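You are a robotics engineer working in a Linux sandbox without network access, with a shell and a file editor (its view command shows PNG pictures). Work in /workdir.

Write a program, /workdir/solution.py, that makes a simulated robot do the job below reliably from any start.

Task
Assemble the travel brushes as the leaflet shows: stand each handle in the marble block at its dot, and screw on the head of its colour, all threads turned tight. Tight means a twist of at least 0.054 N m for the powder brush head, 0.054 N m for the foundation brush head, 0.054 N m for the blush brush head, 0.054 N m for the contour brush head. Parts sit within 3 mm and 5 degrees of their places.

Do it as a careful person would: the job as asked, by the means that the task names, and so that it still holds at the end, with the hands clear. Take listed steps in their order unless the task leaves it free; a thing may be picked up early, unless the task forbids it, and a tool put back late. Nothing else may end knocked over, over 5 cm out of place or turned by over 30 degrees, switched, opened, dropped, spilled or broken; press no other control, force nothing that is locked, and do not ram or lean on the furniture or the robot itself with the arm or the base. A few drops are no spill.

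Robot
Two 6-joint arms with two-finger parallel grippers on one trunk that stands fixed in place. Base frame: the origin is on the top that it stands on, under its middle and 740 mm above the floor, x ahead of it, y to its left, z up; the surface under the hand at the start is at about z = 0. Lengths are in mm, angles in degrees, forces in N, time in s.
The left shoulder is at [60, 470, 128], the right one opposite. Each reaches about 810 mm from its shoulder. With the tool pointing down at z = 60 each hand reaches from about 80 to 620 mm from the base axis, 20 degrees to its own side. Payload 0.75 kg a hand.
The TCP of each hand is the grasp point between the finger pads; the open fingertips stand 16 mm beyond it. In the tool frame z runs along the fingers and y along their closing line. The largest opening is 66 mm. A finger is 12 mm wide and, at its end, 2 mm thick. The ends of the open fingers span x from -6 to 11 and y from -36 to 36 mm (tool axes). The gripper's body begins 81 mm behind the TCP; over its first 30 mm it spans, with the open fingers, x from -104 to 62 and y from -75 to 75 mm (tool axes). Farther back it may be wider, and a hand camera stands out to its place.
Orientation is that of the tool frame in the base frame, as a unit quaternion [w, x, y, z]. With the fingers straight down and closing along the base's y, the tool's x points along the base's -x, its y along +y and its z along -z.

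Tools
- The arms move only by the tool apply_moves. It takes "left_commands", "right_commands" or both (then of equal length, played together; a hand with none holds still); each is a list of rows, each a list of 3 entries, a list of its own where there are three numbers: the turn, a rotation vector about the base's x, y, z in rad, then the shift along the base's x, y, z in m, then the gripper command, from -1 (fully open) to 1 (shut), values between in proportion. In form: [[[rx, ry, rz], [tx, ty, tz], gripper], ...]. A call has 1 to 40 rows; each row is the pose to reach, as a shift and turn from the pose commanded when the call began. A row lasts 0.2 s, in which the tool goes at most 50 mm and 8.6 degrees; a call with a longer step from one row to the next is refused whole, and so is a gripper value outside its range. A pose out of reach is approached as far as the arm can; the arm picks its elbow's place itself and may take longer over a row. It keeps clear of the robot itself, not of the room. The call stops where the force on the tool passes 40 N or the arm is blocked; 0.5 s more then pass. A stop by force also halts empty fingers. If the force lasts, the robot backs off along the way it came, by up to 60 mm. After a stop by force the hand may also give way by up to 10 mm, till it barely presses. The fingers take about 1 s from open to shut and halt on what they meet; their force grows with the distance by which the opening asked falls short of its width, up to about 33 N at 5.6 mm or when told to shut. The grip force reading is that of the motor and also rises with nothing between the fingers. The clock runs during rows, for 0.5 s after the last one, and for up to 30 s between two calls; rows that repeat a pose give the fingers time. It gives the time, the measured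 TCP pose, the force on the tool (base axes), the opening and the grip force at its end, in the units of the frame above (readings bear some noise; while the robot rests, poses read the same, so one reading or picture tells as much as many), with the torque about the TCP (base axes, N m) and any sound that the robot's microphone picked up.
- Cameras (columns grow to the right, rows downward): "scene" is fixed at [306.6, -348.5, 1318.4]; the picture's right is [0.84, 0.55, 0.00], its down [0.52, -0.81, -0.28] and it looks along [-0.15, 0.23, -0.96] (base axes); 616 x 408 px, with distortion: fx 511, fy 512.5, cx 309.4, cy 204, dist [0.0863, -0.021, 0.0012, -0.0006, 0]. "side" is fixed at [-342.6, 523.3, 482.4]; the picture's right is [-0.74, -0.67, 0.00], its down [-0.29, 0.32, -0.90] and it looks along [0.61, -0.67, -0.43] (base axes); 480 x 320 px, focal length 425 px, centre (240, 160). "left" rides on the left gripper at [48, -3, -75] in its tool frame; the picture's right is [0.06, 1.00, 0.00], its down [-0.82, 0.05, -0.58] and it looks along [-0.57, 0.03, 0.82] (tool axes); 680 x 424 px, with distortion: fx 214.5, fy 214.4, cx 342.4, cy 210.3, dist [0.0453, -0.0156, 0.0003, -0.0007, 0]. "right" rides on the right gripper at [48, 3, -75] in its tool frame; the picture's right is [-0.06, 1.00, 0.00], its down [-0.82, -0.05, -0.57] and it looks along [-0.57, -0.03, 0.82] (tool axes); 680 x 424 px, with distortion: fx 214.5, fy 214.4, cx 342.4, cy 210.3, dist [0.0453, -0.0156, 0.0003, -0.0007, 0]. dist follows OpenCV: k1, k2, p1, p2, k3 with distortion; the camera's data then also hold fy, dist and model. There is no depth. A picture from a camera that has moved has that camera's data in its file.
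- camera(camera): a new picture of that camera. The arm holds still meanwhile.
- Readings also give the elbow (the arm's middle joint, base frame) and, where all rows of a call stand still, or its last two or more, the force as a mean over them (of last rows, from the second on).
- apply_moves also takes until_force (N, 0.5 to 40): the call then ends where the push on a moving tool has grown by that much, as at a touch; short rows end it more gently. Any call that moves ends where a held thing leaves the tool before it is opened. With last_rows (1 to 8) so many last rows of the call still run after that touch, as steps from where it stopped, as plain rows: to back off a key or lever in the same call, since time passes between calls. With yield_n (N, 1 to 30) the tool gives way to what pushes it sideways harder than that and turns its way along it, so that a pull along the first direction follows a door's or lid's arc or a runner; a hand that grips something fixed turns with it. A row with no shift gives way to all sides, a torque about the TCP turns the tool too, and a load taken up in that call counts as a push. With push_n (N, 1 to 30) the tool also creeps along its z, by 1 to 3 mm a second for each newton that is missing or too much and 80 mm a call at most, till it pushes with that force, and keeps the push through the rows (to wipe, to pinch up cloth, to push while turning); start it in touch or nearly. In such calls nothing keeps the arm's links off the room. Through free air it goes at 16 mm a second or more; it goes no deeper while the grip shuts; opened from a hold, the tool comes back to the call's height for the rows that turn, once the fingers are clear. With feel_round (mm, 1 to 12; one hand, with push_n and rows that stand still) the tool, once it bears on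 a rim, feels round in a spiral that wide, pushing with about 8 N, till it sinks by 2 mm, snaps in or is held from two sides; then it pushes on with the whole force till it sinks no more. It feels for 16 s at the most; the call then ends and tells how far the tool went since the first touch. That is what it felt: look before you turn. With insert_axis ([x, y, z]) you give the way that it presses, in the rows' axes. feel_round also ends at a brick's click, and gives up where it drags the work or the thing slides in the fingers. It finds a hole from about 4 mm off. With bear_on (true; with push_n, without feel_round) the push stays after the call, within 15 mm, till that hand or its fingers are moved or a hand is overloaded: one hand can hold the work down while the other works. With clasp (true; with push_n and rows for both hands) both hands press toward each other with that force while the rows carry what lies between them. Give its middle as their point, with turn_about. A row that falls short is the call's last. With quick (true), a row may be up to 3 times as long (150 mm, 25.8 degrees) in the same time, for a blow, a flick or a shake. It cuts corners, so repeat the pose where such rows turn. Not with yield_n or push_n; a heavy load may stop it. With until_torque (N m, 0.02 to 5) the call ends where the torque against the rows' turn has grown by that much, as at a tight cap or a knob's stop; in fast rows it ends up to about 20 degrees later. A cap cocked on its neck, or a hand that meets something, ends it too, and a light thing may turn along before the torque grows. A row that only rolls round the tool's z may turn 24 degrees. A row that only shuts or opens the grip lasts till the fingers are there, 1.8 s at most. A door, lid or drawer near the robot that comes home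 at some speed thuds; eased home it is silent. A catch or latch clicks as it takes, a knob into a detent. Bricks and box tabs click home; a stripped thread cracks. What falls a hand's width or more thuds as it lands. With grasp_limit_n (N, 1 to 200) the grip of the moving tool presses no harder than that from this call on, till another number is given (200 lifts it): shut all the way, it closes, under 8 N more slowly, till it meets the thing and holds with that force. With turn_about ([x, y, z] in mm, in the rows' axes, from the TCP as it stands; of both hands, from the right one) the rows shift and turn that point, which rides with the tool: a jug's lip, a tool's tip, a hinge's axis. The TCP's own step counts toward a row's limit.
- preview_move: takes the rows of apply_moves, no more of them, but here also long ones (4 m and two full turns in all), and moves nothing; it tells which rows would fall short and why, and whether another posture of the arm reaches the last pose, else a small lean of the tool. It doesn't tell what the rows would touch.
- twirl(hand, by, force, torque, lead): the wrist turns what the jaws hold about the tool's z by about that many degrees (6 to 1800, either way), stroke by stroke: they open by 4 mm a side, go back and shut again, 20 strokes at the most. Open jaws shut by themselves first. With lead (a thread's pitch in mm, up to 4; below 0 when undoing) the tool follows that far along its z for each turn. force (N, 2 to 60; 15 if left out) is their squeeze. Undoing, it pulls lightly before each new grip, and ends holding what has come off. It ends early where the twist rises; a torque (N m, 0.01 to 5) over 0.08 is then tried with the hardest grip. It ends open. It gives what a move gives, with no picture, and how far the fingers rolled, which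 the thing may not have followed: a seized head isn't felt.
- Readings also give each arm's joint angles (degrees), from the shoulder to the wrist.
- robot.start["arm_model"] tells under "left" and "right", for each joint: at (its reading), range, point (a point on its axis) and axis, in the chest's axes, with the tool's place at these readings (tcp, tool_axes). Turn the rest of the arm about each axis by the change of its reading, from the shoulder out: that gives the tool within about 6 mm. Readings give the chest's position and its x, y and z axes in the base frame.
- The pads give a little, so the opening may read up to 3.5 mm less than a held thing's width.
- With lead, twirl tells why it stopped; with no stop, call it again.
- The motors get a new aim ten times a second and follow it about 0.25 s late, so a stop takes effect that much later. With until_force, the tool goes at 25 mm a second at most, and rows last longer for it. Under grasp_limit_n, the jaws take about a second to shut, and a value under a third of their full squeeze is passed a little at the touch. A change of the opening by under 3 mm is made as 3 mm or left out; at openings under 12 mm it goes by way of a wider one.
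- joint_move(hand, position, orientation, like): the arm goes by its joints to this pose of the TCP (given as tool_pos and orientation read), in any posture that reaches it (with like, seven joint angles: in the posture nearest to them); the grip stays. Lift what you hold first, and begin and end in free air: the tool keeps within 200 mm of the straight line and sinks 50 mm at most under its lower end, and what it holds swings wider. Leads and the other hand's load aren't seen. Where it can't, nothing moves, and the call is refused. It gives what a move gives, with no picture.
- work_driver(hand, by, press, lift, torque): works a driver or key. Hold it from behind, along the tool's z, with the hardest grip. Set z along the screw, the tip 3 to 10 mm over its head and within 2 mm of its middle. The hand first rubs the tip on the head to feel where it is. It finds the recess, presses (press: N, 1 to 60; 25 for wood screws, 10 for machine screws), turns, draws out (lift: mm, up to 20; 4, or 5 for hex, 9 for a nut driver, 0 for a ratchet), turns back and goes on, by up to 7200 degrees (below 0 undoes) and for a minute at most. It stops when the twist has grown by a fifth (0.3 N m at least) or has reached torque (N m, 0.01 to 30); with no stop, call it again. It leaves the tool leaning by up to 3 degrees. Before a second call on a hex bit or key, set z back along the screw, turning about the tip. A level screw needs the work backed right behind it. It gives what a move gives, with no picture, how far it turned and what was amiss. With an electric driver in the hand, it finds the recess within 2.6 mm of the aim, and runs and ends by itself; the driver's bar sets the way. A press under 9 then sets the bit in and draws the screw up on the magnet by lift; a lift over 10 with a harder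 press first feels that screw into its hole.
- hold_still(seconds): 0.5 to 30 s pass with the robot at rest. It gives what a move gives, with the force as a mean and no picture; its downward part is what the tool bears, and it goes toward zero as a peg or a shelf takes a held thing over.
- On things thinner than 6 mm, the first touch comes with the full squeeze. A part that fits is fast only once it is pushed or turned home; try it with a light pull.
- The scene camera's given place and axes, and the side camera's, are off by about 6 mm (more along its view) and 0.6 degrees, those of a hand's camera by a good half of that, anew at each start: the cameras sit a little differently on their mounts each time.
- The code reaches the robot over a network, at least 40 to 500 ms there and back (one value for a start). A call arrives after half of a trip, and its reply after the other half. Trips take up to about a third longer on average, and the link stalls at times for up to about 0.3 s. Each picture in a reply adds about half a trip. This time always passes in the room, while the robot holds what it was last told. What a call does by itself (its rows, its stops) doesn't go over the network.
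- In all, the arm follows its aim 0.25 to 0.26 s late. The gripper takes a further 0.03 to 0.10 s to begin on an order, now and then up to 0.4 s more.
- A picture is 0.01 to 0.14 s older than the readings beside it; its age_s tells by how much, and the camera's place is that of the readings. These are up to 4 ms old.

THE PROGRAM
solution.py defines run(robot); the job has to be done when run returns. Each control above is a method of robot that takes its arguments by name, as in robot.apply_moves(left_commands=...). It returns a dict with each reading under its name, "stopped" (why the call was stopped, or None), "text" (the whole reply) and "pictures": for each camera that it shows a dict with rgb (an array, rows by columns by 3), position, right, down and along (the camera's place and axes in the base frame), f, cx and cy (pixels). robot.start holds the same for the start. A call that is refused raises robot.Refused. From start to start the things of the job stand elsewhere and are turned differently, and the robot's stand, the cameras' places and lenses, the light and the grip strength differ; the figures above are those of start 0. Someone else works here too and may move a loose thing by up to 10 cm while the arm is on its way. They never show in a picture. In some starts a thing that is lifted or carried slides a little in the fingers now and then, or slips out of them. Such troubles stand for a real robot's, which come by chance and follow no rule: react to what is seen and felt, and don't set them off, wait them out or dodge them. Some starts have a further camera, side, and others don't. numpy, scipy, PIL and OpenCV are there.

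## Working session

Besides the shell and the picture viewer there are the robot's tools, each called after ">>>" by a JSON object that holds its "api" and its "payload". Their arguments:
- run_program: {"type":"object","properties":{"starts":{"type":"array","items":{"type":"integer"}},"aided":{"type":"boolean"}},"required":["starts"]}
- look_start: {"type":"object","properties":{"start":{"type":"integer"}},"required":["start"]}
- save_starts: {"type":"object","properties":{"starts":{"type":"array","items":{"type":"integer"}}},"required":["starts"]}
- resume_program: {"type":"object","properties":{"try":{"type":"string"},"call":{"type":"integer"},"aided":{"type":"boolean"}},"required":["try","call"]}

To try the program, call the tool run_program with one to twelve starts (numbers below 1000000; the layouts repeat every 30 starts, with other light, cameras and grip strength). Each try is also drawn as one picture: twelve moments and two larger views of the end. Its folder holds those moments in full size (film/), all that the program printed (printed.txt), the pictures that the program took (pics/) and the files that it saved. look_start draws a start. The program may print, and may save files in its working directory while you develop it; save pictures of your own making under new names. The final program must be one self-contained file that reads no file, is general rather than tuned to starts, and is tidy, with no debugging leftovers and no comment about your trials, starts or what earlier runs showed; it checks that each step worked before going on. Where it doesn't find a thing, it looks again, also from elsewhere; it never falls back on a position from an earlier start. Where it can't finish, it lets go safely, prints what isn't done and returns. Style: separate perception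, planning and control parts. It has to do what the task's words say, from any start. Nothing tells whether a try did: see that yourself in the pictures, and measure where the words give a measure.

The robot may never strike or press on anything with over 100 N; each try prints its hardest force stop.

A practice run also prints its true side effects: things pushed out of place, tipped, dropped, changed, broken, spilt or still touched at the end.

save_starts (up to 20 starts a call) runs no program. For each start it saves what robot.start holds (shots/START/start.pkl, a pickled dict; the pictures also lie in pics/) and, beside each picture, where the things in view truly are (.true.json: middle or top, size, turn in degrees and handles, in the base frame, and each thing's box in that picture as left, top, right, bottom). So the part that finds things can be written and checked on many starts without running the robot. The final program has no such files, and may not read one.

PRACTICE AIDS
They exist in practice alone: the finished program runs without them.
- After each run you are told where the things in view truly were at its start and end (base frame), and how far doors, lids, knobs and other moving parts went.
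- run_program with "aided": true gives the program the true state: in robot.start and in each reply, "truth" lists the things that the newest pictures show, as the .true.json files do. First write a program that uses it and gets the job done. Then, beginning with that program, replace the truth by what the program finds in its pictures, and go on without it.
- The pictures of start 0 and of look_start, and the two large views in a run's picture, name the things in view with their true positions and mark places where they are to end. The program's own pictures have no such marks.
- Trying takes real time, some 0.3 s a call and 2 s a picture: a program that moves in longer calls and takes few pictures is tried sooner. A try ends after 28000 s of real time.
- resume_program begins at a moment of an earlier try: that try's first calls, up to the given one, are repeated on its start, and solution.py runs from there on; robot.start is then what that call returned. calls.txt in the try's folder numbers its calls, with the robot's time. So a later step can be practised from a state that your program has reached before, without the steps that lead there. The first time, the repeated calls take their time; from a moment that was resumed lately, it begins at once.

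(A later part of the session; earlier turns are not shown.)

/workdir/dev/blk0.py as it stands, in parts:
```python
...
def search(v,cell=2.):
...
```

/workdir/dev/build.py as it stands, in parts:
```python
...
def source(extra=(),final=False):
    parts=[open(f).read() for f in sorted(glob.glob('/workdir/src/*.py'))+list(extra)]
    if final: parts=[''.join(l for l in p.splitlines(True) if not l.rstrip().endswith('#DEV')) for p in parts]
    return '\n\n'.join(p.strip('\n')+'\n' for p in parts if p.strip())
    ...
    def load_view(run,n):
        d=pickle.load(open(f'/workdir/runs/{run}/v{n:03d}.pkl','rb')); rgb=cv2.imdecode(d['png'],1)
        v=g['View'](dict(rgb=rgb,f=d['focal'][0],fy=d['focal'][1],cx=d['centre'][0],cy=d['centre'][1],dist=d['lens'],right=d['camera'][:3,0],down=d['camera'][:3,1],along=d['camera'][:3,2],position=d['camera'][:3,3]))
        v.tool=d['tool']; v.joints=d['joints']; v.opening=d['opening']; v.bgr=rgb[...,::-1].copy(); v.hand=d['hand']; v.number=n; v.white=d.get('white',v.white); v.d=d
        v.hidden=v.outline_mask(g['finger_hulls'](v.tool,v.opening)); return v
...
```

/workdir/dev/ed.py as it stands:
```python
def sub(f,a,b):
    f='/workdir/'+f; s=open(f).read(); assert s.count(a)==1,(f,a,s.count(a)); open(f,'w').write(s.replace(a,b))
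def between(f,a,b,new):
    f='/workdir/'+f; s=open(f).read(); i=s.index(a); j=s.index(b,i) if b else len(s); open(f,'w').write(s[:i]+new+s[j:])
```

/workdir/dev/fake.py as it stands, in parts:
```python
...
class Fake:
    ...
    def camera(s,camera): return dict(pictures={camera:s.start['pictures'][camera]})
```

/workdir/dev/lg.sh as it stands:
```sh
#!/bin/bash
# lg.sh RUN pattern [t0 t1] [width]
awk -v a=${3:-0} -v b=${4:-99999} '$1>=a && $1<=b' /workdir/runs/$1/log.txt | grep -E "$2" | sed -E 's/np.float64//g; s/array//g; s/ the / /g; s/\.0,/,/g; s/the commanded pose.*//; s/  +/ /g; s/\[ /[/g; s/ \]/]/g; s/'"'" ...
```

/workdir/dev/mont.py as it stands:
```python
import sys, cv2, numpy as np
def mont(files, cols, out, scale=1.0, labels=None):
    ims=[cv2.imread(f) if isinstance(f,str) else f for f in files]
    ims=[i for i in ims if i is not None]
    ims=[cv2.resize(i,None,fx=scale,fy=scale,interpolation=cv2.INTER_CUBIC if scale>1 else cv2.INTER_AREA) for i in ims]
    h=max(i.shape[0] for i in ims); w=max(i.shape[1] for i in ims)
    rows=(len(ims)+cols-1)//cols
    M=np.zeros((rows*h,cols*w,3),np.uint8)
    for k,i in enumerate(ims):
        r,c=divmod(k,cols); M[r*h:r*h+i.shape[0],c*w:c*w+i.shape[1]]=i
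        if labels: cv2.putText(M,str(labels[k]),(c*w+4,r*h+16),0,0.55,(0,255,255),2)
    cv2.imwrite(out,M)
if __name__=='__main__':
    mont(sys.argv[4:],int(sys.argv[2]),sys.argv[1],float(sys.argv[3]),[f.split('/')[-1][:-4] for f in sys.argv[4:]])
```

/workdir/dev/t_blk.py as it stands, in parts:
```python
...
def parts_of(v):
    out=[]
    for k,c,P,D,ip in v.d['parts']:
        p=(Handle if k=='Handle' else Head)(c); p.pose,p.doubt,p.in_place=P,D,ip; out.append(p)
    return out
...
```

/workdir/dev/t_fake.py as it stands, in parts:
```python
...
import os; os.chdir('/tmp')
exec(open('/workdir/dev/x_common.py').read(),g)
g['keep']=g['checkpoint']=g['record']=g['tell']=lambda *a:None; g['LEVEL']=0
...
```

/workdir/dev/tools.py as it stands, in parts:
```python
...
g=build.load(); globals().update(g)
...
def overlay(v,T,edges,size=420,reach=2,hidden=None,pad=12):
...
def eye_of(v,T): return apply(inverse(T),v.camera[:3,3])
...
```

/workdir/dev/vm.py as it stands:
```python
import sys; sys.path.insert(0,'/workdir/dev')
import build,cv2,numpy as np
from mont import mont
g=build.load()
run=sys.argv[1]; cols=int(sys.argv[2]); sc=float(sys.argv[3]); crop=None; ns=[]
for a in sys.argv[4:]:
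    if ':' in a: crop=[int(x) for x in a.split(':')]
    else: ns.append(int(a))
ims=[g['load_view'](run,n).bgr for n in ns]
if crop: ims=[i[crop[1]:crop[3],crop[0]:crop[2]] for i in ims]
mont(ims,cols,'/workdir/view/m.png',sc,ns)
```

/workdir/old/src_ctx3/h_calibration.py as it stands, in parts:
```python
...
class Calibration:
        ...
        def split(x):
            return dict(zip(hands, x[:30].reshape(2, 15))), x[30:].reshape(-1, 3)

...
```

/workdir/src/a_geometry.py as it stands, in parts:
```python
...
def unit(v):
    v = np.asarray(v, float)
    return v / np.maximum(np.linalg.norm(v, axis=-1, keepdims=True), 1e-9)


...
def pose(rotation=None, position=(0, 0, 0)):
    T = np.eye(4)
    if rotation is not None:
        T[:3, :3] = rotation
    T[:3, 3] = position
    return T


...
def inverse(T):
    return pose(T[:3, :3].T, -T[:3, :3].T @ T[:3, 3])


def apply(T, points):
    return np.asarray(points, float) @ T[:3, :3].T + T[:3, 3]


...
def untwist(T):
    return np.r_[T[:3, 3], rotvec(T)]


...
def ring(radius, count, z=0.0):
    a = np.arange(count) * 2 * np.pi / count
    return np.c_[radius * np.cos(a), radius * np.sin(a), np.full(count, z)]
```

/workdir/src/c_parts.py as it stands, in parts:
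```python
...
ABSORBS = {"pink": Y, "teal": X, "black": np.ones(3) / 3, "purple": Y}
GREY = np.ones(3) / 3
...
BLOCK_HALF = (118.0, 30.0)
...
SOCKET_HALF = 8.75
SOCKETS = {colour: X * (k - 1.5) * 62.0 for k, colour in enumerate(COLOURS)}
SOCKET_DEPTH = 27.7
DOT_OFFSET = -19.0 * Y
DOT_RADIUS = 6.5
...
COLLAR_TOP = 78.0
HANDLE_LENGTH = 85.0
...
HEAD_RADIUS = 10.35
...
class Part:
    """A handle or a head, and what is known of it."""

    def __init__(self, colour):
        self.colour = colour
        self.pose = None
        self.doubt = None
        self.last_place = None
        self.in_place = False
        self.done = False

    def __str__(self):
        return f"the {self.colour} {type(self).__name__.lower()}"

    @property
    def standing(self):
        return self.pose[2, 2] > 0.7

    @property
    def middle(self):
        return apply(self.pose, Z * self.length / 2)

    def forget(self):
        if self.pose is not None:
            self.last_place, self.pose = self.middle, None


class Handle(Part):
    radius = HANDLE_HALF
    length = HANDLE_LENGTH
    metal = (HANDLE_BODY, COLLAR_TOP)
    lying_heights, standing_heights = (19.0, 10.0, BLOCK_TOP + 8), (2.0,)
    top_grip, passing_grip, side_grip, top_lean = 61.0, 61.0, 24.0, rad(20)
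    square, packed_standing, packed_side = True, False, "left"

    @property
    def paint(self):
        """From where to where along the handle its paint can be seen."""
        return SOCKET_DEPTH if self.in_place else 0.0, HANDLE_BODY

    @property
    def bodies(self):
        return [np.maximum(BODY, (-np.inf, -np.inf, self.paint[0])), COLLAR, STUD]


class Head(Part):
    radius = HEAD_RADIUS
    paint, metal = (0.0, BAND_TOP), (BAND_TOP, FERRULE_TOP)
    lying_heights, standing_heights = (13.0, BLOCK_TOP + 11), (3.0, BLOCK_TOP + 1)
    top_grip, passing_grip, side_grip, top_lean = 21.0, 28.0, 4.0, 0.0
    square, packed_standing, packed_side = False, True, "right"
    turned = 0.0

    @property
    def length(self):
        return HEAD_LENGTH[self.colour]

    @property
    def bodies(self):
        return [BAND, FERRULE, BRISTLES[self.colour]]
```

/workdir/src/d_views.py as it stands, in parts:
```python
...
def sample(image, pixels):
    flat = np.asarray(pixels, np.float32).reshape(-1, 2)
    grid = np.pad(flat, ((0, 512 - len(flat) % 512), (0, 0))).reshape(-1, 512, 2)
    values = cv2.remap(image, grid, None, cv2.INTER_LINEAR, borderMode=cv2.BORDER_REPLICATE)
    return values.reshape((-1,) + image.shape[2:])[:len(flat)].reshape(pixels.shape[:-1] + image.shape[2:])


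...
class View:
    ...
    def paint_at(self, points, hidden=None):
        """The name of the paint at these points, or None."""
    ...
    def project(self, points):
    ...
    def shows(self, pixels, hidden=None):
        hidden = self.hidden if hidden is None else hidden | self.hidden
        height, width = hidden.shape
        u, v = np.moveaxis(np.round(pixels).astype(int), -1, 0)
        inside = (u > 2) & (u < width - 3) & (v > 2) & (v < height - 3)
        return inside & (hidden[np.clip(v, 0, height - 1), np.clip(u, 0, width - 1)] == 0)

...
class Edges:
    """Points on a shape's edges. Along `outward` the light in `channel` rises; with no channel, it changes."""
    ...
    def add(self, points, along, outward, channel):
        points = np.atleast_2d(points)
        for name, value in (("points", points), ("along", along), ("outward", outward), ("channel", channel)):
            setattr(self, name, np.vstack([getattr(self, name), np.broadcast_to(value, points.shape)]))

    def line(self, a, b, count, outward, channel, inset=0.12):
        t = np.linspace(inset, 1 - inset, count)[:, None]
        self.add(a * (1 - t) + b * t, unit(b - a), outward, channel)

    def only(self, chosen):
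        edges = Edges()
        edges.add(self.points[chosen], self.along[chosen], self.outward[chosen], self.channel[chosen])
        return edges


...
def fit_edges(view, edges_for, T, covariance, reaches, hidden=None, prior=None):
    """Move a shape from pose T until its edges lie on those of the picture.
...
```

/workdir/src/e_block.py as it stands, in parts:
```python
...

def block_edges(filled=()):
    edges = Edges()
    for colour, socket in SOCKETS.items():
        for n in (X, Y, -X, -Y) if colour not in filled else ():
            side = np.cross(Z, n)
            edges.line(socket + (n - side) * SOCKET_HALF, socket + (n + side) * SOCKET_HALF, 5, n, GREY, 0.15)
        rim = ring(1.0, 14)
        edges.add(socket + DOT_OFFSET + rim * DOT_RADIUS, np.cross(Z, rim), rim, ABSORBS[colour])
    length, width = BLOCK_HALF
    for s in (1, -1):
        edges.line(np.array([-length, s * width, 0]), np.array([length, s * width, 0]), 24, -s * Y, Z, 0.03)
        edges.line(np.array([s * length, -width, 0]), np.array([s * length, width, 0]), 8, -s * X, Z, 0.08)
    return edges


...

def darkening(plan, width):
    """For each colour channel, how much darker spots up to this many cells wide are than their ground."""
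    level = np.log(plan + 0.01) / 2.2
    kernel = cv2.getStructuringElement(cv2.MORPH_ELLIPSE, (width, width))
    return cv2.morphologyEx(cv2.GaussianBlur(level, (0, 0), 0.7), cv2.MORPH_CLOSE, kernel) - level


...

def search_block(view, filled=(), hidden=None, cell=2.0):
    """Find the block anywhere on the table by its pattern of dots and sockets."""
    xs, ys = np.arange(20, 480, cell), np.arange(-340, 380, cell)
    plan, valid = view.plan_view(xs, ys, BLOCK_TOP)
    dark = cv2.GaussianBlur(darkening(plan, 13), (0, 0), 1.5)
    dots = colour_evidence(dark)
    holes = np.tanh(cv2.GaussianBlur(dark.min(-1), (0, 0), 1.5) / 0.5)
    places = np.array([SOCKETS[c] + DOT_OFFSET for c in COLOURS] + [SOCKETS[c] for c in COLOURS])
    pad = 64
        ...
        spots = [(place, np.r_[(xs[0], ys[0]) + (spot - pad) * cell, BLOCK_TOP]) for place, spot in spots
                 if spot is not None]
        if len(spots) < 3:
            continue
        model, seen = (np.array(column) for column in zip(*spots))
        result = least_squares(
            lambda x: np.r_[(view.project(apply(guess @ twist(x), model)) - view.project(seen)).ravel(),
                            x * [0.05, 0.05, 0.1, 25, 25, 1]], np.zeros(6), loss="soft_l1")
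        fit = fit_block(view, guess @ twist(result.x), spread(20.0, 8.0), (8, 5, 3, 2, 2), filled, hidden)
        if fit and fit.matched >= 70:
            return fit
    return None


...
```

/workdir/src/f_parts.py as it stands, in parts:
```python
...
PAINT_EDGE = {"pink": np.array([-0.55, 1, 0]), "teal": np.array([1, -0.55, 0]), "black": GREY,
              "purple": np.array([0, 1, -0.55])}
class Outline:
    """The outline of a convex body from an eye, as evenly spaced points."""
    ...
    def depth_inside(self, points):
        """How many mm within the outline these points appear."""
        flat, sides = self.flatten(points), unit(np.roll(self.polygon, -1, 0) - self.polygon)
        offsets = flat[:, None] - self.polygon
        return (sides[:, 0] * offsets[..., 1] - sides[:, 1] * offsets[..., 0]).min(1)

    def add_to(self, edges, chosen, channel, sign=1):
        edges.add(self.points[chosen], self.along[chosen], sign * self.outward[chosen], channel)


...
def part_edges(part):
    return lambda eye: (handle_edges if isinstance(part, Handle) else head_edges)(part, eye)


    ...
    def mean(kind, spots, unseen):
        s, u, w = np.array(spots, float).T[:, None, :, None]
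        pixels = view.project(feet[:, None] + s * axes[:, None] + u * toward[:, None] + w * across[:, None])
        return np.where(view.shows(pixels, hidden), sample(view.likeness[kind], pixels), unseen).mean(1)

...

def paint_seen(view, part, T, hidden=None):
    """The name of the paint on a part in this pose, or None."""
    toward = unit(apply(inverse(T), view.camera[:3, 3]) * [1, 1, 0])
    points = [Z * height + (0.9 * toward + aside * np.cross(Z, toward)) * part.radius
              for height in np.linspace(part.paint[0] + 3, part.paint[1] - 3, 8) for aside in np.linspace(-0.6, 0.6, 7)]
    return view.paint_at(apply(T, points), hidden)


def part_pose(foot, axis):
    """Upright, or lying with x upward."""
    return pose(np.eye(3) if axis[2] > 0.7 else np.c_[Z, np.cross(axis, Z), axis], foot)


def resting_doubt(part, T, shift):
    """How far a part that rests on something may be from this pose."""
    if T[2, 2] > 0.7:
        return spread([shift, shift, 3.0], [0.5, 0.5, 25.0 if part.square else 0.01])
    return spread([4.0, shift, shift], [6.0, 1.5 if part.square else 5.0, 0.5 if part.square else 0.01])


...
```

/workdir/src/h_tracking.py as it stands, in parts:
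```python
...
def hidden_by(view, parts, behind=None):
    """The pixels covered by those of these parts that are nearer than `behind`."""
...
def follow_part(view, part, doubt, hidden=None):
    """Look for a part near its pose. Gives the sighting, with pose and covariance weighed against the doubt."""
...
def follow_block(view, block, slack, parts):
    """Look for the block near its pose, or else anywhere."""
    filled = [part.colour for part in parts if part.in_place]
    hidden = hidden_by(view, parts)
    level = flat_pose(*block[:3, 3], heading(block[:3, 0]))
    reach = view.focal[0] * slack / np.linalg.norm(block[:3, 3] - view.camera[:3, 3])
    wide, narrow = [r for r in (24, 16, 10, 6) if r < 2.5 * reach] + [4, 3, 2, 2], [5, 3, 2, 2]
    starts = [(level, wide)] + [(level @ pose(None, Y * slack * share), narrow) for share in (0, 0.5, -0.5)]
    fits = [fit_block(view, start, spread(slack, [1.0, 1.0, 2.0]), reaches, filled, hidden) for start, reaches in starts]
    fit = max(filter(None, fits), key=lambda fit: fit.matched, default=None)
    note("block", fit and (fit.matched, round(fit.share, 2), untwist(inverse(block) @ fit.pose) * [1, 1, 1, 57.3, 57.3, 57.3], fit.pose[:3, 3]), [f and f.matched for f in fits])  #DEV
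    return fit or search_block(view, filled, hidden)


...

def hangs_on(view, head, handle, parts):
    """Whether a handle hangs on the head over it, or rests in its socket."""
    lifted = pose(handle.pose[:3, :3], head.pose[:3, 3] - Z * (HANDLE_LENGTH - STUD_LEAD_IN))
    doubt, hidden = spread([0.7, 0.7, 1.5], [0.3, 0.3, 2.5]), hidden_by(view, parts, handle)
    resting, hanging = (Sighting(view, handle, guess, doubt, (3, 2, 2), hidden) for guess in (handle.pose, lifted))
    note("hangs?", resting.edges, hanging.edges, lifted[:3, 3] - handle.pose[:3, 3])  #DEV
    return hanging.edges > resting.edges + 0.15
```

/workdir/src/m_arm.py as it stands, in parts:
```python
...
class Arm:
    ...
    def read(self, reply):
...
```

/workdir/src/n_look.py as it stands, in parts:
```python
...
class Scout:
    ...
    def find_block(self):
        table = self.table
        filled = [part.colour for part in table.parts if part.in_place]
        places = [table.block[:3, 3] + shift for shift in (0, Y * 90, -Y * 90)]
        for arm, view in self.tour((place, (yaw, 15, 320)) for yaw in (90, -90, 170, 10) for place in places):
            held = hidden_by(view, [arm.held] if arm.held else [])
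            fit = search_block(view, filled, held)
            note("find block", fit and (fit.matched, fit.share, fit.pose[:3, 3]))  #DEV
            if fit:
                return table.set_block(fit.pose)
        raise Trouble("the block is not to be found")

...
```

```bash
cd /workdir && sed -n 1,85p src/j_planning.py; cat dev/t_blk2.py
```

```text
# ======================================================================================
# Planning: what stands where, and clear ways between
# ======================================================================================

SIDE = {"left": 1, "right": -1}
ELBOW_ROOM = {"left": 595.0, "right": 670.0}        # how far to its side an upper arm may lean back
POST = (np.array([0.0, 0.0, 0.0]), np.array([-110.0, 0.0, 450.0]), 45.0)
TRAVEL_HEIGHT = 125.0


def dotted(*corners, spacing=14.0):
    """Points along a chain of straight lines."""
    corners = np.array(corners, float)
    return np.vstack([np.linspace(a, b, int(np.linalg.norm(b - a) / spacing) + 2)
                      for a, b in zip(corners, corners[1:])])


FINGER_POINTS = np.vstack([
    dotted([8.6, 1, 16.5], [15, 17, -18], [20, 31, -46], [22, 42, -46], [22, 42, -81]),
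    dotted([-1.5, 1, 16], [-19, 17, -32], [-30, 31, -60], [-30, 42, -60], [-30, 42, -81])])
PALM_POINTS = np.vstack(
    [dotted([-104, s * 35, z], [-40, s * 75, z], [30, s * 75, z], [69, s * 25, z], [69, 0, z])
     for s in (-1, 1) for z in (-81, -120)]
    + [dotted([-104, y, -81], [60, y, -81]) for y in (-30, 0, 30)]
    + [dotted([66, -22, -62], [66, 22, -62]), ring(40, 8, -160), ring(40, 8, -200)])


def capsule_distance(points, a, b, radius):
    share = np.clip((points - a) @ (b - a) / ((b - a) @ (b - a)), 0, 1)
    return np.linalg.norm(points - a - share[:, None] * (b - a), axis=1) - radius


def box_distance(excess):
    return np.linalg.norm(np.maximum(excess, 0), axis=1) + np.minimum(excess.max(1), 0)


class Table:
    """The things on the table, as last seen."""

    def __init__(self):
        self.block = None
        self.leaflet = None
        self.bare = None
        self.handles = {colour: Handle(colour) for colour in LEAFLET_ORDER}
        self.heads = {colour: Head(colour) for colour in LEAFLET_ORDER}
        self.parts = [*self.handles.values(), *self.heads.values()]

    def place_of(self, part):
        """The pose in which a part is to end."""
        height = -SOCKET_DEPTH + (0.0 if isinstance(part, Handle) else COLLAR_TOP)
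        return self.block @ pose(None, SOCKETS[part.colour] + Z * height)

    def set_block(self, block):
        self.block = block
        for part in self.parts:
            if part.in_place:
                part.pose = self.place_of(part)

    def may_hold(self, places):
        """Which of these places are on the table or on the block, and not behind the leaflet."""
        possible = (np.abs(places[:, :2] - (260, 0)) < (300, 520)).all(1)
        local = apply(inverse(self.block), places)
        possible &= (np.abs(local[:, :2]) < BLOCK_HALF).all(1) == (places[:, 2] > BLOCK_TOP)
        if self.leaflet is not None:
            local = apply(inverse(self.leaflet), places)
            possible &= (local[:, 0] < 5) | (np.abs(local[:, 1]) > LEAFLET_HALF + local[:, 0])
        return possible

    def distance(self, points, ignore=()):
        """How near these points come to anything."""
        distances = [points[:, 2], capsule_distance(points, *POST)]
        if self.block is not None:
            local = apply(inverse(self.block), points)
            distances.append(box_distance(np.c_[np.abs(local[:, :2]) - BLOCK_HALF, local[:, 2]]))
        if self.leaflet is not None:
            local = apply(inverse(self.leaflet), points)
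            distances.append(box_distance(np.c_[local @ unit(np.cross(LEAFLET_RISE, Y)),
                                                np.abs(local[:, 1]) - LEAFLET_HALF, local[:, 2] - LEAFLET_RISE[2]]))
        for part in self.parts:
            if part.pose is not None and part not in ignore:
                ends = apply(part.pose, [Z * 8, Z * (part.length - 8)])
                distances.append(capsule_distance(points, *ends, part.radius + 2))
        return min(distance.min() for distance in distances)


from t_blk import *
import re
g['note']=lambda *a,**k:None
for run in sys.argv[1:]:
    n=None;cnt=0;bad=[];ch=[]
    for l in open(f'/workdir/runs/{run}/log.txt'):
        m=re.search(r'view (\d+)',l); n=int(m[1]) if m else n
        if re.match(r'\d+  block ',l):
            v=load_view(run,n); parts=parts_of(v)
            for p in parts:
                if str(p)==v.d['held']: p.pose=p.pose
            f=follow_block(v,v.d['block'],7.0,parts); cnt+=1
            if f is None: bad.append(n)
            elif 'None' in l: print(run,n,'now',f.matched,round(f.share,2),untwist(inverse(v.d['block'])@f.pose)*[1,1,1,57,57,57])
            else: ch.append((n,f.matched-int(re.search(r'block \((\d+)',l)[1]),f.matched,round(f.share,2)))
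    print(run,cnt,'bad',bad,'low',[c for c in ch if c[2]<60 or c[3]<.7 or c[1]>15])
```

```bash
cd /workdir && cp -r src old/src_ctx5 && for s in 3 13 28 7 20 17; do echo "== $s"; bash dev/lg.sh 025_start$s '^[0-9]+ (tip|enter stud|DELIB|CHECKPOINT head)' 0 9999 400 | python3 -c "
import sys,re
out=[]
for l in sys.stdin:
    if ' tip ' in l: out.append('t'+re.search(r'\[(.*?)\]',l)[1].split()[2])
    elif 'enter stud' in l:
        a=re.findall(r'\[(.*?)\]',l); out.append('(x %s %s %s | y %s | sunk %s)'%(a[0].split()[0],a[1].split()[0],a[2].split()[0],a[2].split()[1],l.split()[-1]))
    elif 'DELIB' in l: out.append(l.split()[-1])
    else: print(l.split()[2][5:],*out); out=[]
"; done
```

```text
== 3
== 13
== 28
== 7
== 20
== 17
```

```bash
cd /workdir && cat > dev/studs.py <<'E'
import sys,re
for run in sys.argv[1:]:
    print('==',run); out=[]
    for l in open(f'/workdir/runs/{run}/log.txt'):
        if re.match(r'\d+ +tip ',l): out.append('t'+re.search(r'\[(.*?)\]',l)[1].split()[2])
        elif 'enter stud' in l:
            a=[x.split() for x in re.findall(r'\[(.*?)\]',l)]; out.append('(x %.1f %.1f %.1f y %.1f s %s)'%(float(a[0][0]),float(a[1][0]),float(a[2][0]),float(a[2][1]),l.split()[-1]))
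        elif 'DELIB' in l: out.append(l.split()[-1])
        elif 'CHECKPOINT head' in l: print(l.split()[2][5:],*out); out=[]
E
python3 dev/studs.py 025_start{3,13,28,7,20,17}
```

```text
== 025_start3
teal t-3.7 MISS (x 0.5 0.1 0.9 y -3.7 s 0.62) t-3.91 (x -0.5 0.4 0.5 y -4.1 s 3.83)
pink t-3.22 (x -0.4 0.7 1.1 y -3.9 s 0.71) t-3.69 (x 0.7 1.6 0.8 y -4.0 s 3.75)
purple t-3.02 (x -0.3 0.6 1.9 y -3.6 s 3.13) DENIAL t-5.07 t13.11
black t-2.14 (x 0.5 0.9 1.5 y -3.3 s 3.64)
== 025_start13
teal t-3.18 MISS (x -0.3 0.5 0.9 y -3.7 s -0.19) t-3.38 (x 0.7 1.0 -0.2 y -3.5 s 3.04)
pink t-2.15 (x -0.3 -0.8 0.5 y -3.9 s 3.47)
purple t-2.78 (x 0.4 -0.8 -0.0 y -1.4 s 2.54) DENIAL t-0.09 (x -1.0 0.2 0.2 y -4.2 s 4.45)
black t-1.96 (x -0.1 0.5 -0.3 y -4.1 s 3.18)
== 025_start28
teal t-1.89 MISS (x 0.3 -1.0 -1.6 y -1.5 s 0.06) t-2.1 (x -0.1 -1.7 -2.1 y -2.3 s 0.04) t-2.31 (x -0.7 -1.2 -1.7 y -4.1 s 0.05) t-2.89 (x -0.2 -2.0 -2.6 y -3.5 s -0.49) t-2.82 (x -0.3 -1.4 -1.9 y -3.6 s 3.63)
pink
purple t-1.73 (x -0.5 0.1 -2.2 y -3.9 s -0.23) t-2.84 (x 0.3 1.2 -1.1 y -1.9 s 3.5)
black t-4.07 (x -0.2 -0.4 0.3 y -4.4 s 3.43)
== 025_start7
teal t-2.93 MISS (x -0.0 0.0 -0.2 y -5.0 s 0.66) t-4.13 (x -0.1 -0.0 -0.0 y -5.5 s -0.36) t-3.88 (x -0.2 0.0 -0.0 y -3.7 s 0.2) t-4.11 (x -0.1 0.1 -0.4 y -3.5 s 2.96)
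pink t-4.02 (x -0.4 -0.1 -0.2 y -3.9 s 3.55)
purple t-4.28 (x -0.3 0.1 1.1 y -1.6 s 3.81) DENIAL t-4.74 (x 0.5 1.0 2.1 y 2.5 s 3.88)
black t-3.47 (x -0.3 -0.1 0.8 y -1.2 s 3.61)
== 025_start20
teal t-2.37 MISS (x 0.2 -0.2 1.4 y -3.8 s -0.06) t-2.47 (x -0.1 0.2 1.6 y -4.2 s 0.72) t-2.96 (x -0.6 1.3 1.6 y -1.5 s 3.3)
pink t-2.29 (x 0.7 1.3 -0.0 y -4.9 s 0.1) t-2.52 (x 0.6 0.5 -0.6 y -3.7 s 3.67)
purple t-2.09 (x -0.0 1.5 0.2 y -3.2 s 3.32) DENIAL t-3.06 (x 0.6 2.6 3.7 y 3.7 s 4.21)
black t-2.66 (x -0.7 0.0 -0.4 y -4.4 s -0.24) t-2.35 (x -0.2 -0.5 -0.2 y -3.7 s 3.4)
== 025_start17
teal t-3.86 MISS (x -0.8 -0.7 1.2 y -4.9 s -0.6) t-3.5 (x 0.3 0.1 0.8 y -4.6 s 2.86)
pink t-2.74 (x 0.0 -0.3 0.8 y -2.8 s 3.24)
purple t-3.27 (x -0.8 0.3 0.2 y -2.3 s 3.45) DENIAL t-3.2 (x -1.0 1.5 2.9 y 4.3 s 3.1)
black t-2.3 (x -0.7 -0.2 -1.2 y -4.3 s 3.63)
```

```bash
cd /workdir && cat dev/ed.py && git -C /workdir status 2>/dev/null | head -1; cat > /tmp/e1.py <<'E'
import sys; sys.path.insert(0,'/workdir/dev')
from ed import *
import os
os.rename('/workdir/src/e_block.py','/workdir/src/f_zblock.py')
f='f_zblock.py'
between(f,'def block_edges(','def darkening(','''class BlockMarks:
    """The edges and paints of the block and of the parts fitted in it, for an eye in the block's frame."""

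    def __init__(self, eye, fitted):
        self.outlines = {part: [Outline(body + part.seat, eye, 6.0) for body in part.bodies] for part in fitted}
        self.paints = [(colour, socket + DOT_OFFSET + np.vstack([ring(1.5, 4), ring(3.5, 8)]))
                       for colour, socket in SOCKETS.items()]
        self.paints = [(colour, points) for colour, points in self.paints if self.clear(points).mean() > 0.7]
        edges = self.bare_edges({part.colour for part in fitted})
        self.edges = edges.only(self.clear(edges.points))
        for part in fitted:
            if isinstance(part, Handle):
                self.add_handle(part, eye)

    @staticmethod
    def bare_edges(filled):
        edges = Edges()
        for colour, socket in SOCKETS.items():
            for n in (X, Y, -X, -Y) if colour not in filled else ():
                side = np.cross(Z, n)
                edges.line(socket + (n - side) * SOCKET_HALF, socket + (n + side) * SOCKET_HALF, 5, n, GREY, 0.15)
            rim = ring(1.0, 14)
            edges.add(socket + DOT_OFFSET + rim * DOT_RADIUS, np.cross(Z, rim), rim, ABSORBS[colour])
        length, width = BLOCK_HALF
        for s in (1, -1):
            edges.line(np.array([-length, s * width, 0]), np.array([length, s * width, 0]), 24, -s * Y, Z, 0.03)
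            edges.line(np.array([s * length, -width, 0]), np.array([s * length, width, 0]), 8, -s * X, Z, 0.08)
        return edges

    def clear(self, points, beside=None):
        """Which of these points no fitted part covers."""
        outlines = [outline for part in self.outlines if part is not beside for outline in self.outlines[part]]
        return np.all([outline.depth_inside(points) < -2.5 for outline in outlines] + [np.ones(len(points))], axis=0)

    def add_handle(self, handle, eye):
        body = Outline(handle.bodies[0] + handle.seat, eye, 3.0)
        flanks = (np.abs(body.along[:, 2]) > 0.9) & (body.points[:, 2] > 2) & self.clear(body.points, handle)
        body.add_to(self.edges, flanks, PAINT_EDGE[handle.colour])
        face = facing_spots(eye - handle.seat, handle.radius, SOCKET_DEPTH, SOCKET_DEPTH + 22) + handle.seat
        if self.clear(face, handle).mean() > 0.7:
            self.paints.append((handle.colour, face))


def fit_block(view, guess, covariance, reaches, fitted=(), hidden=None):
    marks = BlockMarks(apply(inverse(guess), view.camera[:3, 3]), fitted)
    fit = fit_edges(view, lambda eye: marks.edges, guess, covariance, reaches, hidden)
    paints = [(colour, view.paint_at(apply(fit.pose, points), hidden)) for colour, points in marks.paints]
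    agreement = sum(1 if paint == colour else -1 for colour, paint in paints if paint is not None)
    return fit if fit.matched >= 45 and fit.share > 0.55 and agreement > 0 else None


''')
sub(f,'def search_block(view, filled=(), hidden=None, cell=2.0):','def search_block(view, fitted=(), hidden=None, cell=2.0):')
sub(f,'(8, 5, 3, 2, 2), filled, hidden)','(8, 5, 3, 2, 2), fitted, hidden)')
between('f_parts.py','def paint_seen(','def part_pose(','''def facing_spots(eye, radius, bottom, top):
    """Points on the side of a part that is turned to an eye in the part's frame."""
    toward = unit(eye * [1, 1, 0])
    return np.array([Z * height + (0.9 * toward + aside * np.cross(Z, toward)) * radius
                     for height in np.linspace(bottom + 3, top - 3, 8) for aside in np.linspace(-0.6, 0.6, 7)])


def paint_seen(view, part, T, hidden=None):
    """The name of the paint on a part in this pose, or None."""
    return view.paint_at(apply(T, facing_spots(apply(inverse(T), view.camera[:3, 3]), part.radius, *part.paint)), hidden)


''')
f='h_tracking.py'
sub(f,'''    filled = [part.colour for part in parts if part.in_place]
    hidden = hidden_by(view, parts)
''','''    fitted = [part for part in parts if part.in_place]
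    hidden = hidden_by(view, [part for part in parts if not part.in_place])
''')
sub(f,'reaches, filled, hidden)','reaches, fitted, hidden)')
sub(f,'search_block(view, filled, hidden)','search_block(view, fitted, hidden)')
s=open('/workdir/src/'+f).read(); s=s[:s.index('\n\ndef hangs_on(')]; open('/workdir/src/'+f,'w').write(s)
sub('n_look.py','filled = [part.colour for part in table.parts if part.in_place]','fitted = [part for part in table.parts if part.in_place]')
sub('n_look.py','search_block(view, filled, held)','search_block(view, fitted, held)')
sub('c_parts.py','''    @property
    def middle(self):''','''    @property
    def seat(self):
        """Where its foot is to end, in the block's frame."""
        return SOCKETS[self.colour] + Z * self.seat_height

    @property
    def middle(self):''')
sub('c_parts.py','    length = HANDLE_LENGTH\n','    length = HANDLE_LENGTH\n    seat_height = -SOCKET_DEPTH\n')
sub('c_parts.py','    radius = HEAD_RADIUS\n','    radius = HEAD_RADIUS\n    seat_height = COLLAR_TOP - SOCKET_DEPTH\n')
sub('j_planning.py','''        height = -SOCKET_DEPTH + (0.0 if isinstance(part, Handle) else COLLAR_TOP)
        return self.block @ pose(None, SOCKETS[part.colour] + Z * height)''','''        return self.block @ pose(None, part.seat)''')
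sub('j_planning.py','        self.bare = None\n','')
E
python3 /tmp/e1.py; grep -n "bare\b" src/*.py dev/*.py | head; cd dev; python3 t_blk2.py 025_start28 025_start17 025_start7
```

```text
def sub(f,a,b):
    f='/workdir/'+f; s=open(f).read(); assert s.count(a)==1,(f,a,s.count(a)); open(f,'w').write(s.replace(a,b))
def between(f,a,b,new):
    f='/workdir/'+f; s=open(f).read(); i=s.index(a); j=s.index(b,i) if b else len(s); open(f,'w').write(s[:i]+new+s[j:])
src/g_table.py:35:    """Places between the arms, each with the radius of the bare wood around it."""
src/g_table.py:42:    bare = np.pad(valid & (off.max(-1) < 1), 1).astype(np.uint8)
src/g_table.py:43:    radii = cv2.distanceTransform(bare, cv2.DIST_L2, 5)[1:-1, 1:-1] * cell
src/j_planning.py:43:        self.bare = None
src/k_grips.py:72:    """A bare spot and a yaw for putting down what the arm holds, within the taker's reach if there is one."""
src/o_take.py:89:    """Stand or lay what the arm holds on the bare table."""
dev/t_fake.py:20:def bare(s):
dev/t_fake.py:28:g['bare_spots']=bare; g['sight_in_place']=lambda *a:True; g['rise_of']=lambda *a:0.; g['resisting_twist']=lambda *a:1
025_start28 43 now 123 0.87 [ 0.69 -0.5  -1.01 -0.43  0.06 -0.05]
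025_start28 45 now 111 0.86 [-0.24 -0.31  0.56  0.28  0.05 -0.06]
025_start28 59 now 97 0.8 [-1.02  2.58  0.55 -1.35  0.53 -0.06]
025_start28 147 now 75 0.76 [ 0.94  0.95  0.77  1.25 -0.7   0.02]
025_start28 162 now 67 0.74 [-1.5   1.45 -0.26 -1.16  0.69  0.69]
025_start28 44 bad [98, 99, 110, 112, 120, 122, 134, 168] low [(96, 0, 66, 0.69), (151, 0, 46, 0.79), (164, 0, 50, 0.78)]
025_start17 22 now 164 0.86 [-1.   -0.08  0.11 -0.78  0.13 -0.08]
025_start17 65 now 88 0.77 [ 0.44 -0.55 -0.29 -1.52 -0.42 -0.05]
025_start17 96 now 52 0.84 [-0.12 -0.14 -0.27  0.44 -0.41 -0.04]
025_start17 100 now 51 0.85 [-0.26 -0.77  0.39  1.99 -0.57  0.26]
025_start17 40 bad [98, 102, 103, 105, 141, 142, 145, 147] low [(85, 0, 58, 0.81), (97, -1, 54, 0.79), (101, 1, 52, 0.79)]
025_start7 33 now 106 0.89 [-0.07  0.01  0.05 -0.08 -0.56  0.42]
025_start7 44 now 97 0.86 [-0.81 -1.2   0.02  0.04  0.04  0.  ]
025_start7 58 now 106 0.89 [ 0.39  0.97  0.68 -1.64 -0.53  0.2 ]
025_start7 60 now 90 0.87 [-0.16 -0.37  0.31  0.77 -0.32 -0.  ]
025_start7 66 now 92 0.91 [ 0.38  0.7  -0.46 -0.45  0.25  0.07]
025_start7 79 now 77 0.79 [ 0.04  0.54  0.55 -0.68  0.56  0.06]
025_start7 90 now 52 0.85 [-0.61 -0.95 -0.14  0.99 -0.66 -0.08]
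025_start7 124 now 89 0.92 [-0.03  0.66  0.3  -1.23 -0.32 -0.15]
025_start7 41 bad [81, 82, 94, 95, 97, 127, 129] low [(91, -1, 53, 0.79), (92, 0, 48, 0.83), (93, 0, 54, 0.81), (126, 0, 47, 0.9)]Traceback (most recent call last):
  File "/tmp/e1.py", line 6, in <module>
    between(f,'def block_edges(','def darkening(','''class BlockMarks:
    ~~~~~~~^^^^^^^^^^^^^^^^^^^^^^^^^^^^^^^^^^^^^^^^^^^^^^^^^^^^^^^^^^^
        """The edges and paints of the block and of the parts fitted in it, for an eye in the block's frame."""
        ^^^^^^^^^^^^^^^^^^^^^^^^^^^^^^^^^^^^^^^^^^^^^^^^^^^^^^^^^^^^^^^^^^^^^^^^^^^^^^^^^^^^^^^^^^^^^^^^^^^^^^^
    ...<48 lines>...
    
    
    ''')
    ^^^^
  File "/workdir/dev/ed.py", line 4, in between
    f='/workdir/'+f; s=open(f).read(); i=s.index(a); j=s.index(b,i) if b else len(s); open(f,'w').write(s[:i]+new+s[j:])
                       ~~~~^^^
FileNotFoundError: [Errno 2] No such file or directory: '/workdir/f_zblock.py'
```

```bash
cd /workdir && sed -i "s#f='/workdir/'+f;#f='/workdir/'+(f if '/' in f else 'src/'+f);#" dev/ed.py && sed -i "/^os.rename/d" /tmp/e1.py && python3 /tmp/e1.py && cat > dev/t_blk2.py <<'E'
from t_blk import *
import re,time
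g['note']=lambda *a,**k:None
for run in sys.argv[1:]:
    n=None;cnt=0;bad=[];ch=[];now=[];dev=[];t0=time.time()
    for l in open(f'/workdir/runs/{run}/log.txt'):
        m=re.search(r'view (\d+)',l); n=int(m[1]) if m else n
        if re.match(r'\d+ block ',l):
            v=load_view(run,n); parts=parts_of(v)
            f=follow_block(v,v.d['block'],7.0,parts); cnt+=1
            if f is None: bad.append(n)
            elif 'block None' in l: now.append((n,f.matched,round(f.share,2),round(float(np.abs(untwist(inverse(v.d['block'])@f.pose)[:3]).max()),1)))
            else:
                ch.append((n,f.matched,round(f.share,2))); old=np.array(eval(re.findall(r'array\((\[.*?\])\)',l)[1])); dev.append((round(float(np.linalg.norm(old-f.pose[:3,3])),1),n))
    print(run,cnt,'%.1fs'%((time.time()-t0)/cnt),'bad',bad,'now',now,'low',[c for c in ch if c[1]<55 or c[2]<.65],'median dev',np.median([d for d,n in dev]),sorted(dev)[-3:])
E
cd dev; python3 t_blk2.py 025_start28 025_start17 025_start7 025_start20
```

```text
Traceback (most recent call last):
  File "/workdir/dev/t_blk2.py", line 15, in <module>
    print(run,cnt,'%.1fs'%((time.time()-t0)/cnt),'bad',bad,'now',now,'low',[c for c in ch if c[1]<55 or c[2]<.65],'median dev',np.median([d for d,n in dev]),sorted(dev)[-3:])
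                           ~~~~~~~~~~~~~~~~^~~~
ZeroDivisionError: float division by zero
```

```bash
cd /workdir/dev && sed -i "s/r'\\\\d+ block '/r'\\\\d+ +block (\\\\(|None)'/" t_blk2.py && grep -n "re.match" t_blk2.py && sed -i "s/if re.match(r'\\\\d+ +block (\\\\(|None)',l):/if re.match(r'\\\\d+  block ',l):/" t_blk2.py; python3 t_blk2.py 025_start28 025_start17 025_start7 025_start20
```

```text
8:        if re.match(r'\d+ +block (\(|None)',l):
025_start28 44 0.2s bad [] now [(98, 64, 0.78, 1.7), (99, 117, 0.81, 1.6), (110, 99, 0.85, 1.2), (112, 104, 0.91, 2.2), (120, 110, 0.89, 1.4), (122, 105, 0.91, 2.3), (134, 108, 0.89, 1.3), (168, 115, 0.82, 2.1)] low [(151, 52, 0.76), (164, 54, 0.78)] median dev 0.2 [(0.7, 152), (0.8, 162), (1.4, 100)]
025_start17 40 0.2s bad [] now [(98, 80, 0.8, 1.1), (102, 47, 0.84, 1.3), (103, 116, 0.86, 1.9), (105, 118, 0.85, 1.4), (141, 51, 0.8, 1.0), (142, 117, 0.85, 1.0), (145, 121, 0.88, 1.8), (147, 121, 0.86, 1.2)] low [(97, 72, 0.64), (101, 69, 0.62)] median dev 0.25 [(0.6, 143), (0.9, 78), (0.9, 86)]
025_start7 41 0.2s bad [81] now [(82, 124, 0.91, 0.2), (94, 53, 0.95, 0.8), (95, 124, 0.93, 1.6), (97, 126, 0.91, 1.6), (127, 125, 0.92, 0.5), (129, 127, 0.91, 0.7)] low [] median dev 0.2 [(0.5, 124), (0.9, 92), (1.2, 46)]
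025_start20 41 0.2s bad [85] now [(95, 73, 0.91, 0.7), (107, 120, 0.89, 1.4), (109, 122, 0.86, 1.6)] low [] median dev 0.2 [(1.0, 96), (1.0, 106), (1.1, 86)]
```

```bash
cd /workdir && bash dev/lg.sh 025_start3 'view|follow|found|recognise|TROUBLE|TRUE|down' 1030 1052; bash dev/lg.sh 025_start3 'view|follow|found|recognise|TROUBLE|TRUE|down' 1130 1148; bash dev/lg.sh 025_start3 'view|follow|found|recognise|TROUBLE|TRUE|down|hold' 1275 1299;  bash dev/lg.sh 025_start3 'follow|found|recognise|TROUBLE|TRUE|down|hold' 1570 1590
```

```text
1031 view 134 right [318.13 -30.92 176.04] 42.5
1045 view 135 left [318.02 219.11 173.66] 30.5
1045 found purple head [119.07 220.12 16.08] [0.48 0.87 -0.13] 0.72 0.67
1050 view 136 left [109.55 202.56 84.76] 66.0
1050 follow purple head 0.93/0.30 raw [-3.32 8.09 -0.84 3.21 -2.87 0.01] at [114.8 195.67 16.39] sd [3.15 0.32 0.6]
1050 TROUBLE purple head is not where it was [fit, fetch, pick_up, take_lying, recognise, see_part]
1136 view 147 left [318.2 219.44 174.04] 66.0
1136 found purple head [98.79 187.87 18.36] [-0.35 -0.92 0.18] 0.66 0.86
1147 view 148 left [106.87 205.7 81.54] 66.0
1147 follow purple head 0.25/0.43 raw [3.87 -12.81 -6.61 2.15 11.38 -0.02] at [121.23 210.7 16.6] sd [2.79 0.31 2.14]
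1147 recognise purple head purple 0.25 0.43
1147 TROUBLE purple head is not where it was [fit, fetch, pick_up, take_lying, recognise]
1277 put down black head [140. -10. 0.] 73.42
1282 view 167 right [139.39 -8. 54.1] 18.5
1282 follow black head 0.12/1.00 raw [-0.03 0.03 0.12 0.03 0.11 0.01] at [139.63 -6.87 32.59] sd [0.29 0.42 0.97]
1282 follow black head 0.12/0.97 raw [-0.11 -0.13 0.54 0.07 0.11 0.02] at [139.62 -6.95 32.91] sd [0.54 0.84 2.29]
1282 hold [-1.56 0.14 21.48] [1.16 -0.19 -57.29] 1.0
1284 down -0.66 [1, 5, 5.1]
1285 down -1.69 [1.1, 7.4, 12.3]
1298 view 168 left [138.5 42.01 83.78] 66.0
1298 follow black head 0.15/0.88 raw [0.7 -4.17 -1.5 0.1 0.41 -0.01] at [140.84 -10.98 -1.12] sd [0.43 2.04 3.03]
1298 recognise black head None 0.15 0.88
1298 TROUBLE black head is not where it was [fit, fetch, pick_up, take_standing, recognise]
1580 found black head [136.25 -9.92 22.13] [0.01 -0. 1.] 0.49 0.95
1589 follow black head 0.23/0.88 raw [5.02 -2.32 -0.14 0.17 0.31 -0.] at [141.1 -12.01 -2.82] sd [0.23 2.08 3.06]
1589 recognise black head black 0.23 0.88
```

```bash
cd /workdir && python3 dev/vm.py 025_start3 2 1 135 136 147 168; sed -n 1,58p src/d_views.py
```

```text
# ======================================================================================
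# Perception: pictures, and fitting a shape's edges to them
# ======================================================================================

LINEAR_LIGHT = ((np.arange(256) / 255.0) ** 2.2).astype(np.float32)


def given_camera_pose(picture):
    axes = np.array([picture["right"], picture["down"], picture["along"]], float).T
    return pose(nearest_rotation(axes), picture["position"])


def sample(image, pixels):
    flat = np.asarray(pixels, np.float32).reshape(-1, 2)
    grid = np.pad(flat, ((0, 512 - len(flat) % 512), (0, 0))).reshape(-1, 512, 2)
    values = cv2.remap(image, grid, None, cv2.INTER_LINEAR, borderMode=cv2.BORDER_REPLICATE)
    return values.reshape((-1,) + image.shape[2:])[:len(flat)].reshape(pixels.shape[:-1] + image.shape[2:])


def ramp(value, zero, one):
    return np.clip((value - zero) / (one - zero), 0, 1)


class View:
    """One picture with its lens, its camera's pose, and a mask of what is hidden in it."""

    def __init__(self, picture):
        self.light = LINEAR_LIGHT[np.asarray(picture["rgb"], np.uint8)]
        self.focal = np.array([picture["f"], picture.get("fy", picture["f"])], float)
        self.centre = np.array([picture["cx"], picture["cy"]], float)
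        self.lens = np.array(picture.get("dist", np.zeros(5)), float)
        self.camera = given_camera_pose(picture)
        self.hidden = np.zeros(self.light.shape[:2], np.uint8)
        self.white = np.ones(3)
        self.joints = None
        self.tool = None

    @cached_property
    def tones(self):
        """For each pixel, how much redder and bluer than white it is, and how much darker than its surroundings."""
        level = np.log(cv2.GaussianBlur(self.light, (0, 0), 0.6) / np.float32(self.white) + 0.004) / 2.2
        bright = level.max(-1)
        shade = bright - cv2.blur(cv2.dilate(cv2.medianBlur(bright, 5), np.ones((61, 61))), (41, 41))
        return np.dstack([level[..., 0] - level[..., 1], level[..., 2] - level[..., 1], shade])

    @cached_property
    def likeness(self):
        """Maps from 0 to 1 of how much each pixel looks like each paint, like copper, and like bristles."""
        red, blue, shade = np.moveaxis(self.tones, -1, 0)
        bluish = blue - 0.6 * red
        black = ramp(shade, -0.8, -1.15) * ramp(np.abs(red - 0.07), 0.22, 0.12) * ramp(np.abs(blue + 0.05), 0.21, 0.11)
        return {"pink": ramp(red, 0.13, 0.26) * ramp(blue, -0.08, 0.04) * ramp(bluish, 0.04, -0.03),
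                "purple": ramp(red, 0.04, 0.17) * ramp(blue, 0.08, 0.22) * ramp(bluish, -0.05, 0.05),
                "teal": ramp(red, -0.07, -0.2) * ramp(blue - red, 0.0, 0.12),
                "black": cv2.morphologyEx(black, cv2.MORPH_CLOSE, np.ones((9, 9))),
                "copper": ramp(red, 0.1, 0.22) * ramp(blue, -0.03, -0.12) * ramp(shade, -1.3, -0.9),
                "dark": ramp(shade, -0.35, -0.7)}
```

View /workdir/view/m.png

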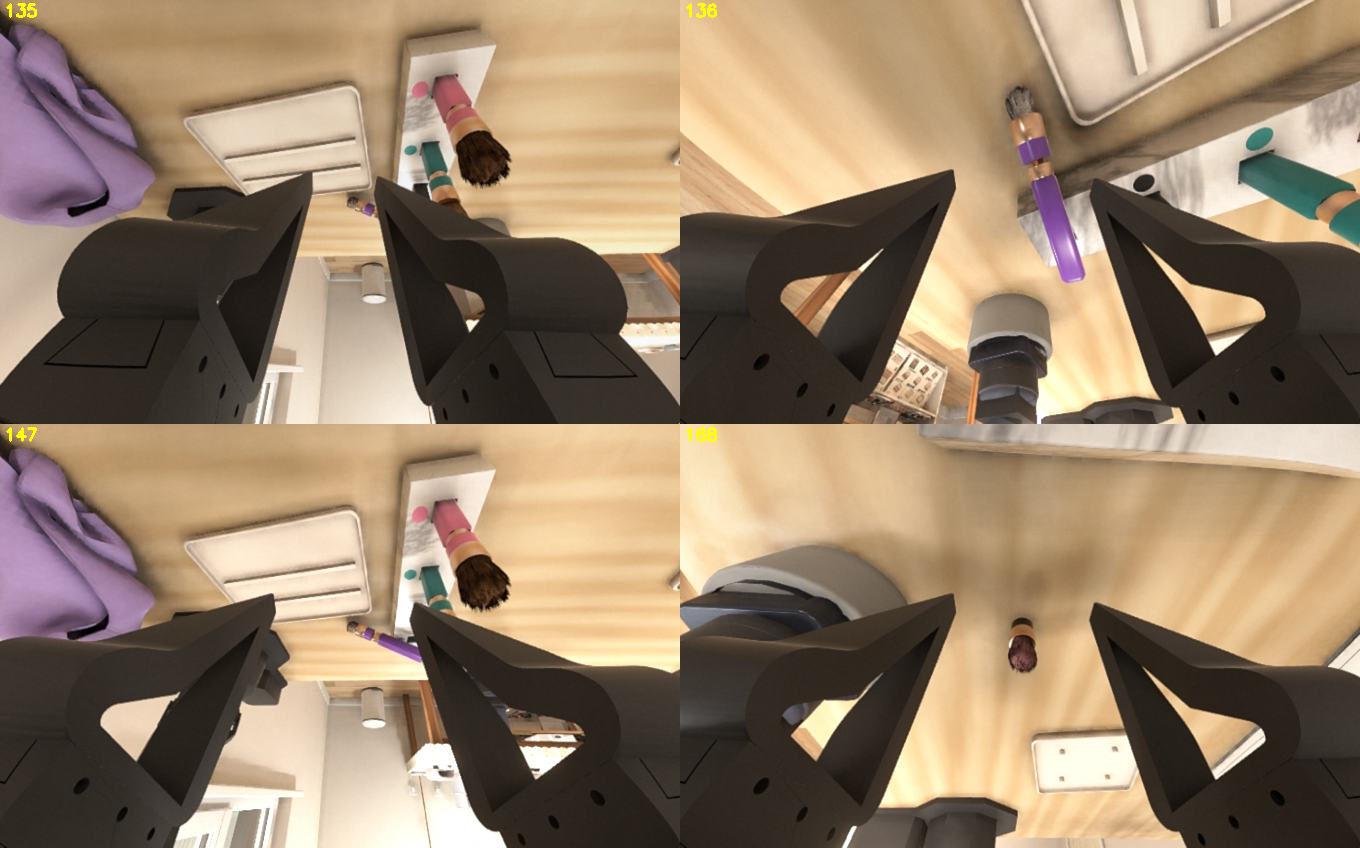

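```bash
cd /workdir/dev && cat > t_bh.py <<'E'
from t_blk import *
run='025_start3'; ims=[];lab=[]
for n in range(168,203):
    v=load_view(run,n); p=Head('black'); T=pose(None,(139,-11,0.))
    px=v.project(apply(T,Z*20)); 
    if not v.shows(px[None])[0] or np.linalg.norm(v.camera[:3,3]-T[:3,3])>420: continue
    p.pose=T; p.doubt=resting_doubt(p,T,6.)
    g['note']=lambda *a,**k:None
    s=follow_part(v,p,p.doubt)
    pts=apply(s.pose,facing_spots(eye_of(v,s.pose),p.radius,*p.paint)); t=np.median(sample(v.tones,v.project(pts)),axis=0)
    ray=unit(T[:3,3]-v.camera[:3,3])
    print(n,'d %.0f steep %.2f'%(np.linalg.norm(v.camera[:3,3]-T[:3,3]),-ray[2]),'%.2f/%.2f'%(s.colours,s.edges),t,paint_seen(v,p,s.pose))
    ims.append(overlay(v,s.pose,part_edges(p)(eye_of(v,s.pose)).only(slice(0,None,6)),200,pad=22)); lab.append(n)
mont(ims,7,'/workdir/view/m.png',1,lab)
E
python3 t_bh.py
```

```text
168 d 192 steep 0.83 0.15/0.91 [ 0.18 -0.26 -1.48] None
170 d 273 steep 0.85 0.01/0.95 [ 0.19 -0.3  -1.33] None
173 d 294 steep 0.75 0.22/0.94 [ 0.16 -0.23 -1.56] black
177 d 360 steep 0.61 0.31/0.97 [ 0.14 -0.22 -1.7 ] black
178 d 340 steep 0.68 0.04/0.93 [ 0.17 -0.3  -1.41] None
179 d 406 steep 0.57 0.09/0.96 [ 0.19 -0.26 -1.63] None
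180 d 306 steep 0.75 0.23/0.93 [ 0.16 -0.22 -1.5 ] black
181 d 295 steep 0.77 0.08/0.97 [ 0.18 -0.26 -1.5 ] None
185 d 325 steep 0.66 0.05/0.95 [ 0.18 -0.27 -1.54] None
188 d 286 steep 0.79 0.04/0.96 [ 0.18 -0.29 -1.41] None
192 d 372 steep 0.61 0.24/0.97 [ 0.17 -0.23 -1.68] black
194 d 267 steep 0.82 0.15/0.92 [ 0.17 -0.24 -1.41] black
195 d 269 steep 0.86 0.10/0.90 [ 0.19 -0.26 -1.33] None
198 d 293 steep 0.75 0.11/0.93 [ 0.14 -0.24 -1.56] black
202 d 360 steep 0.61 0.51/0.97 [ 0.14 -0.2  -1.69] black
```

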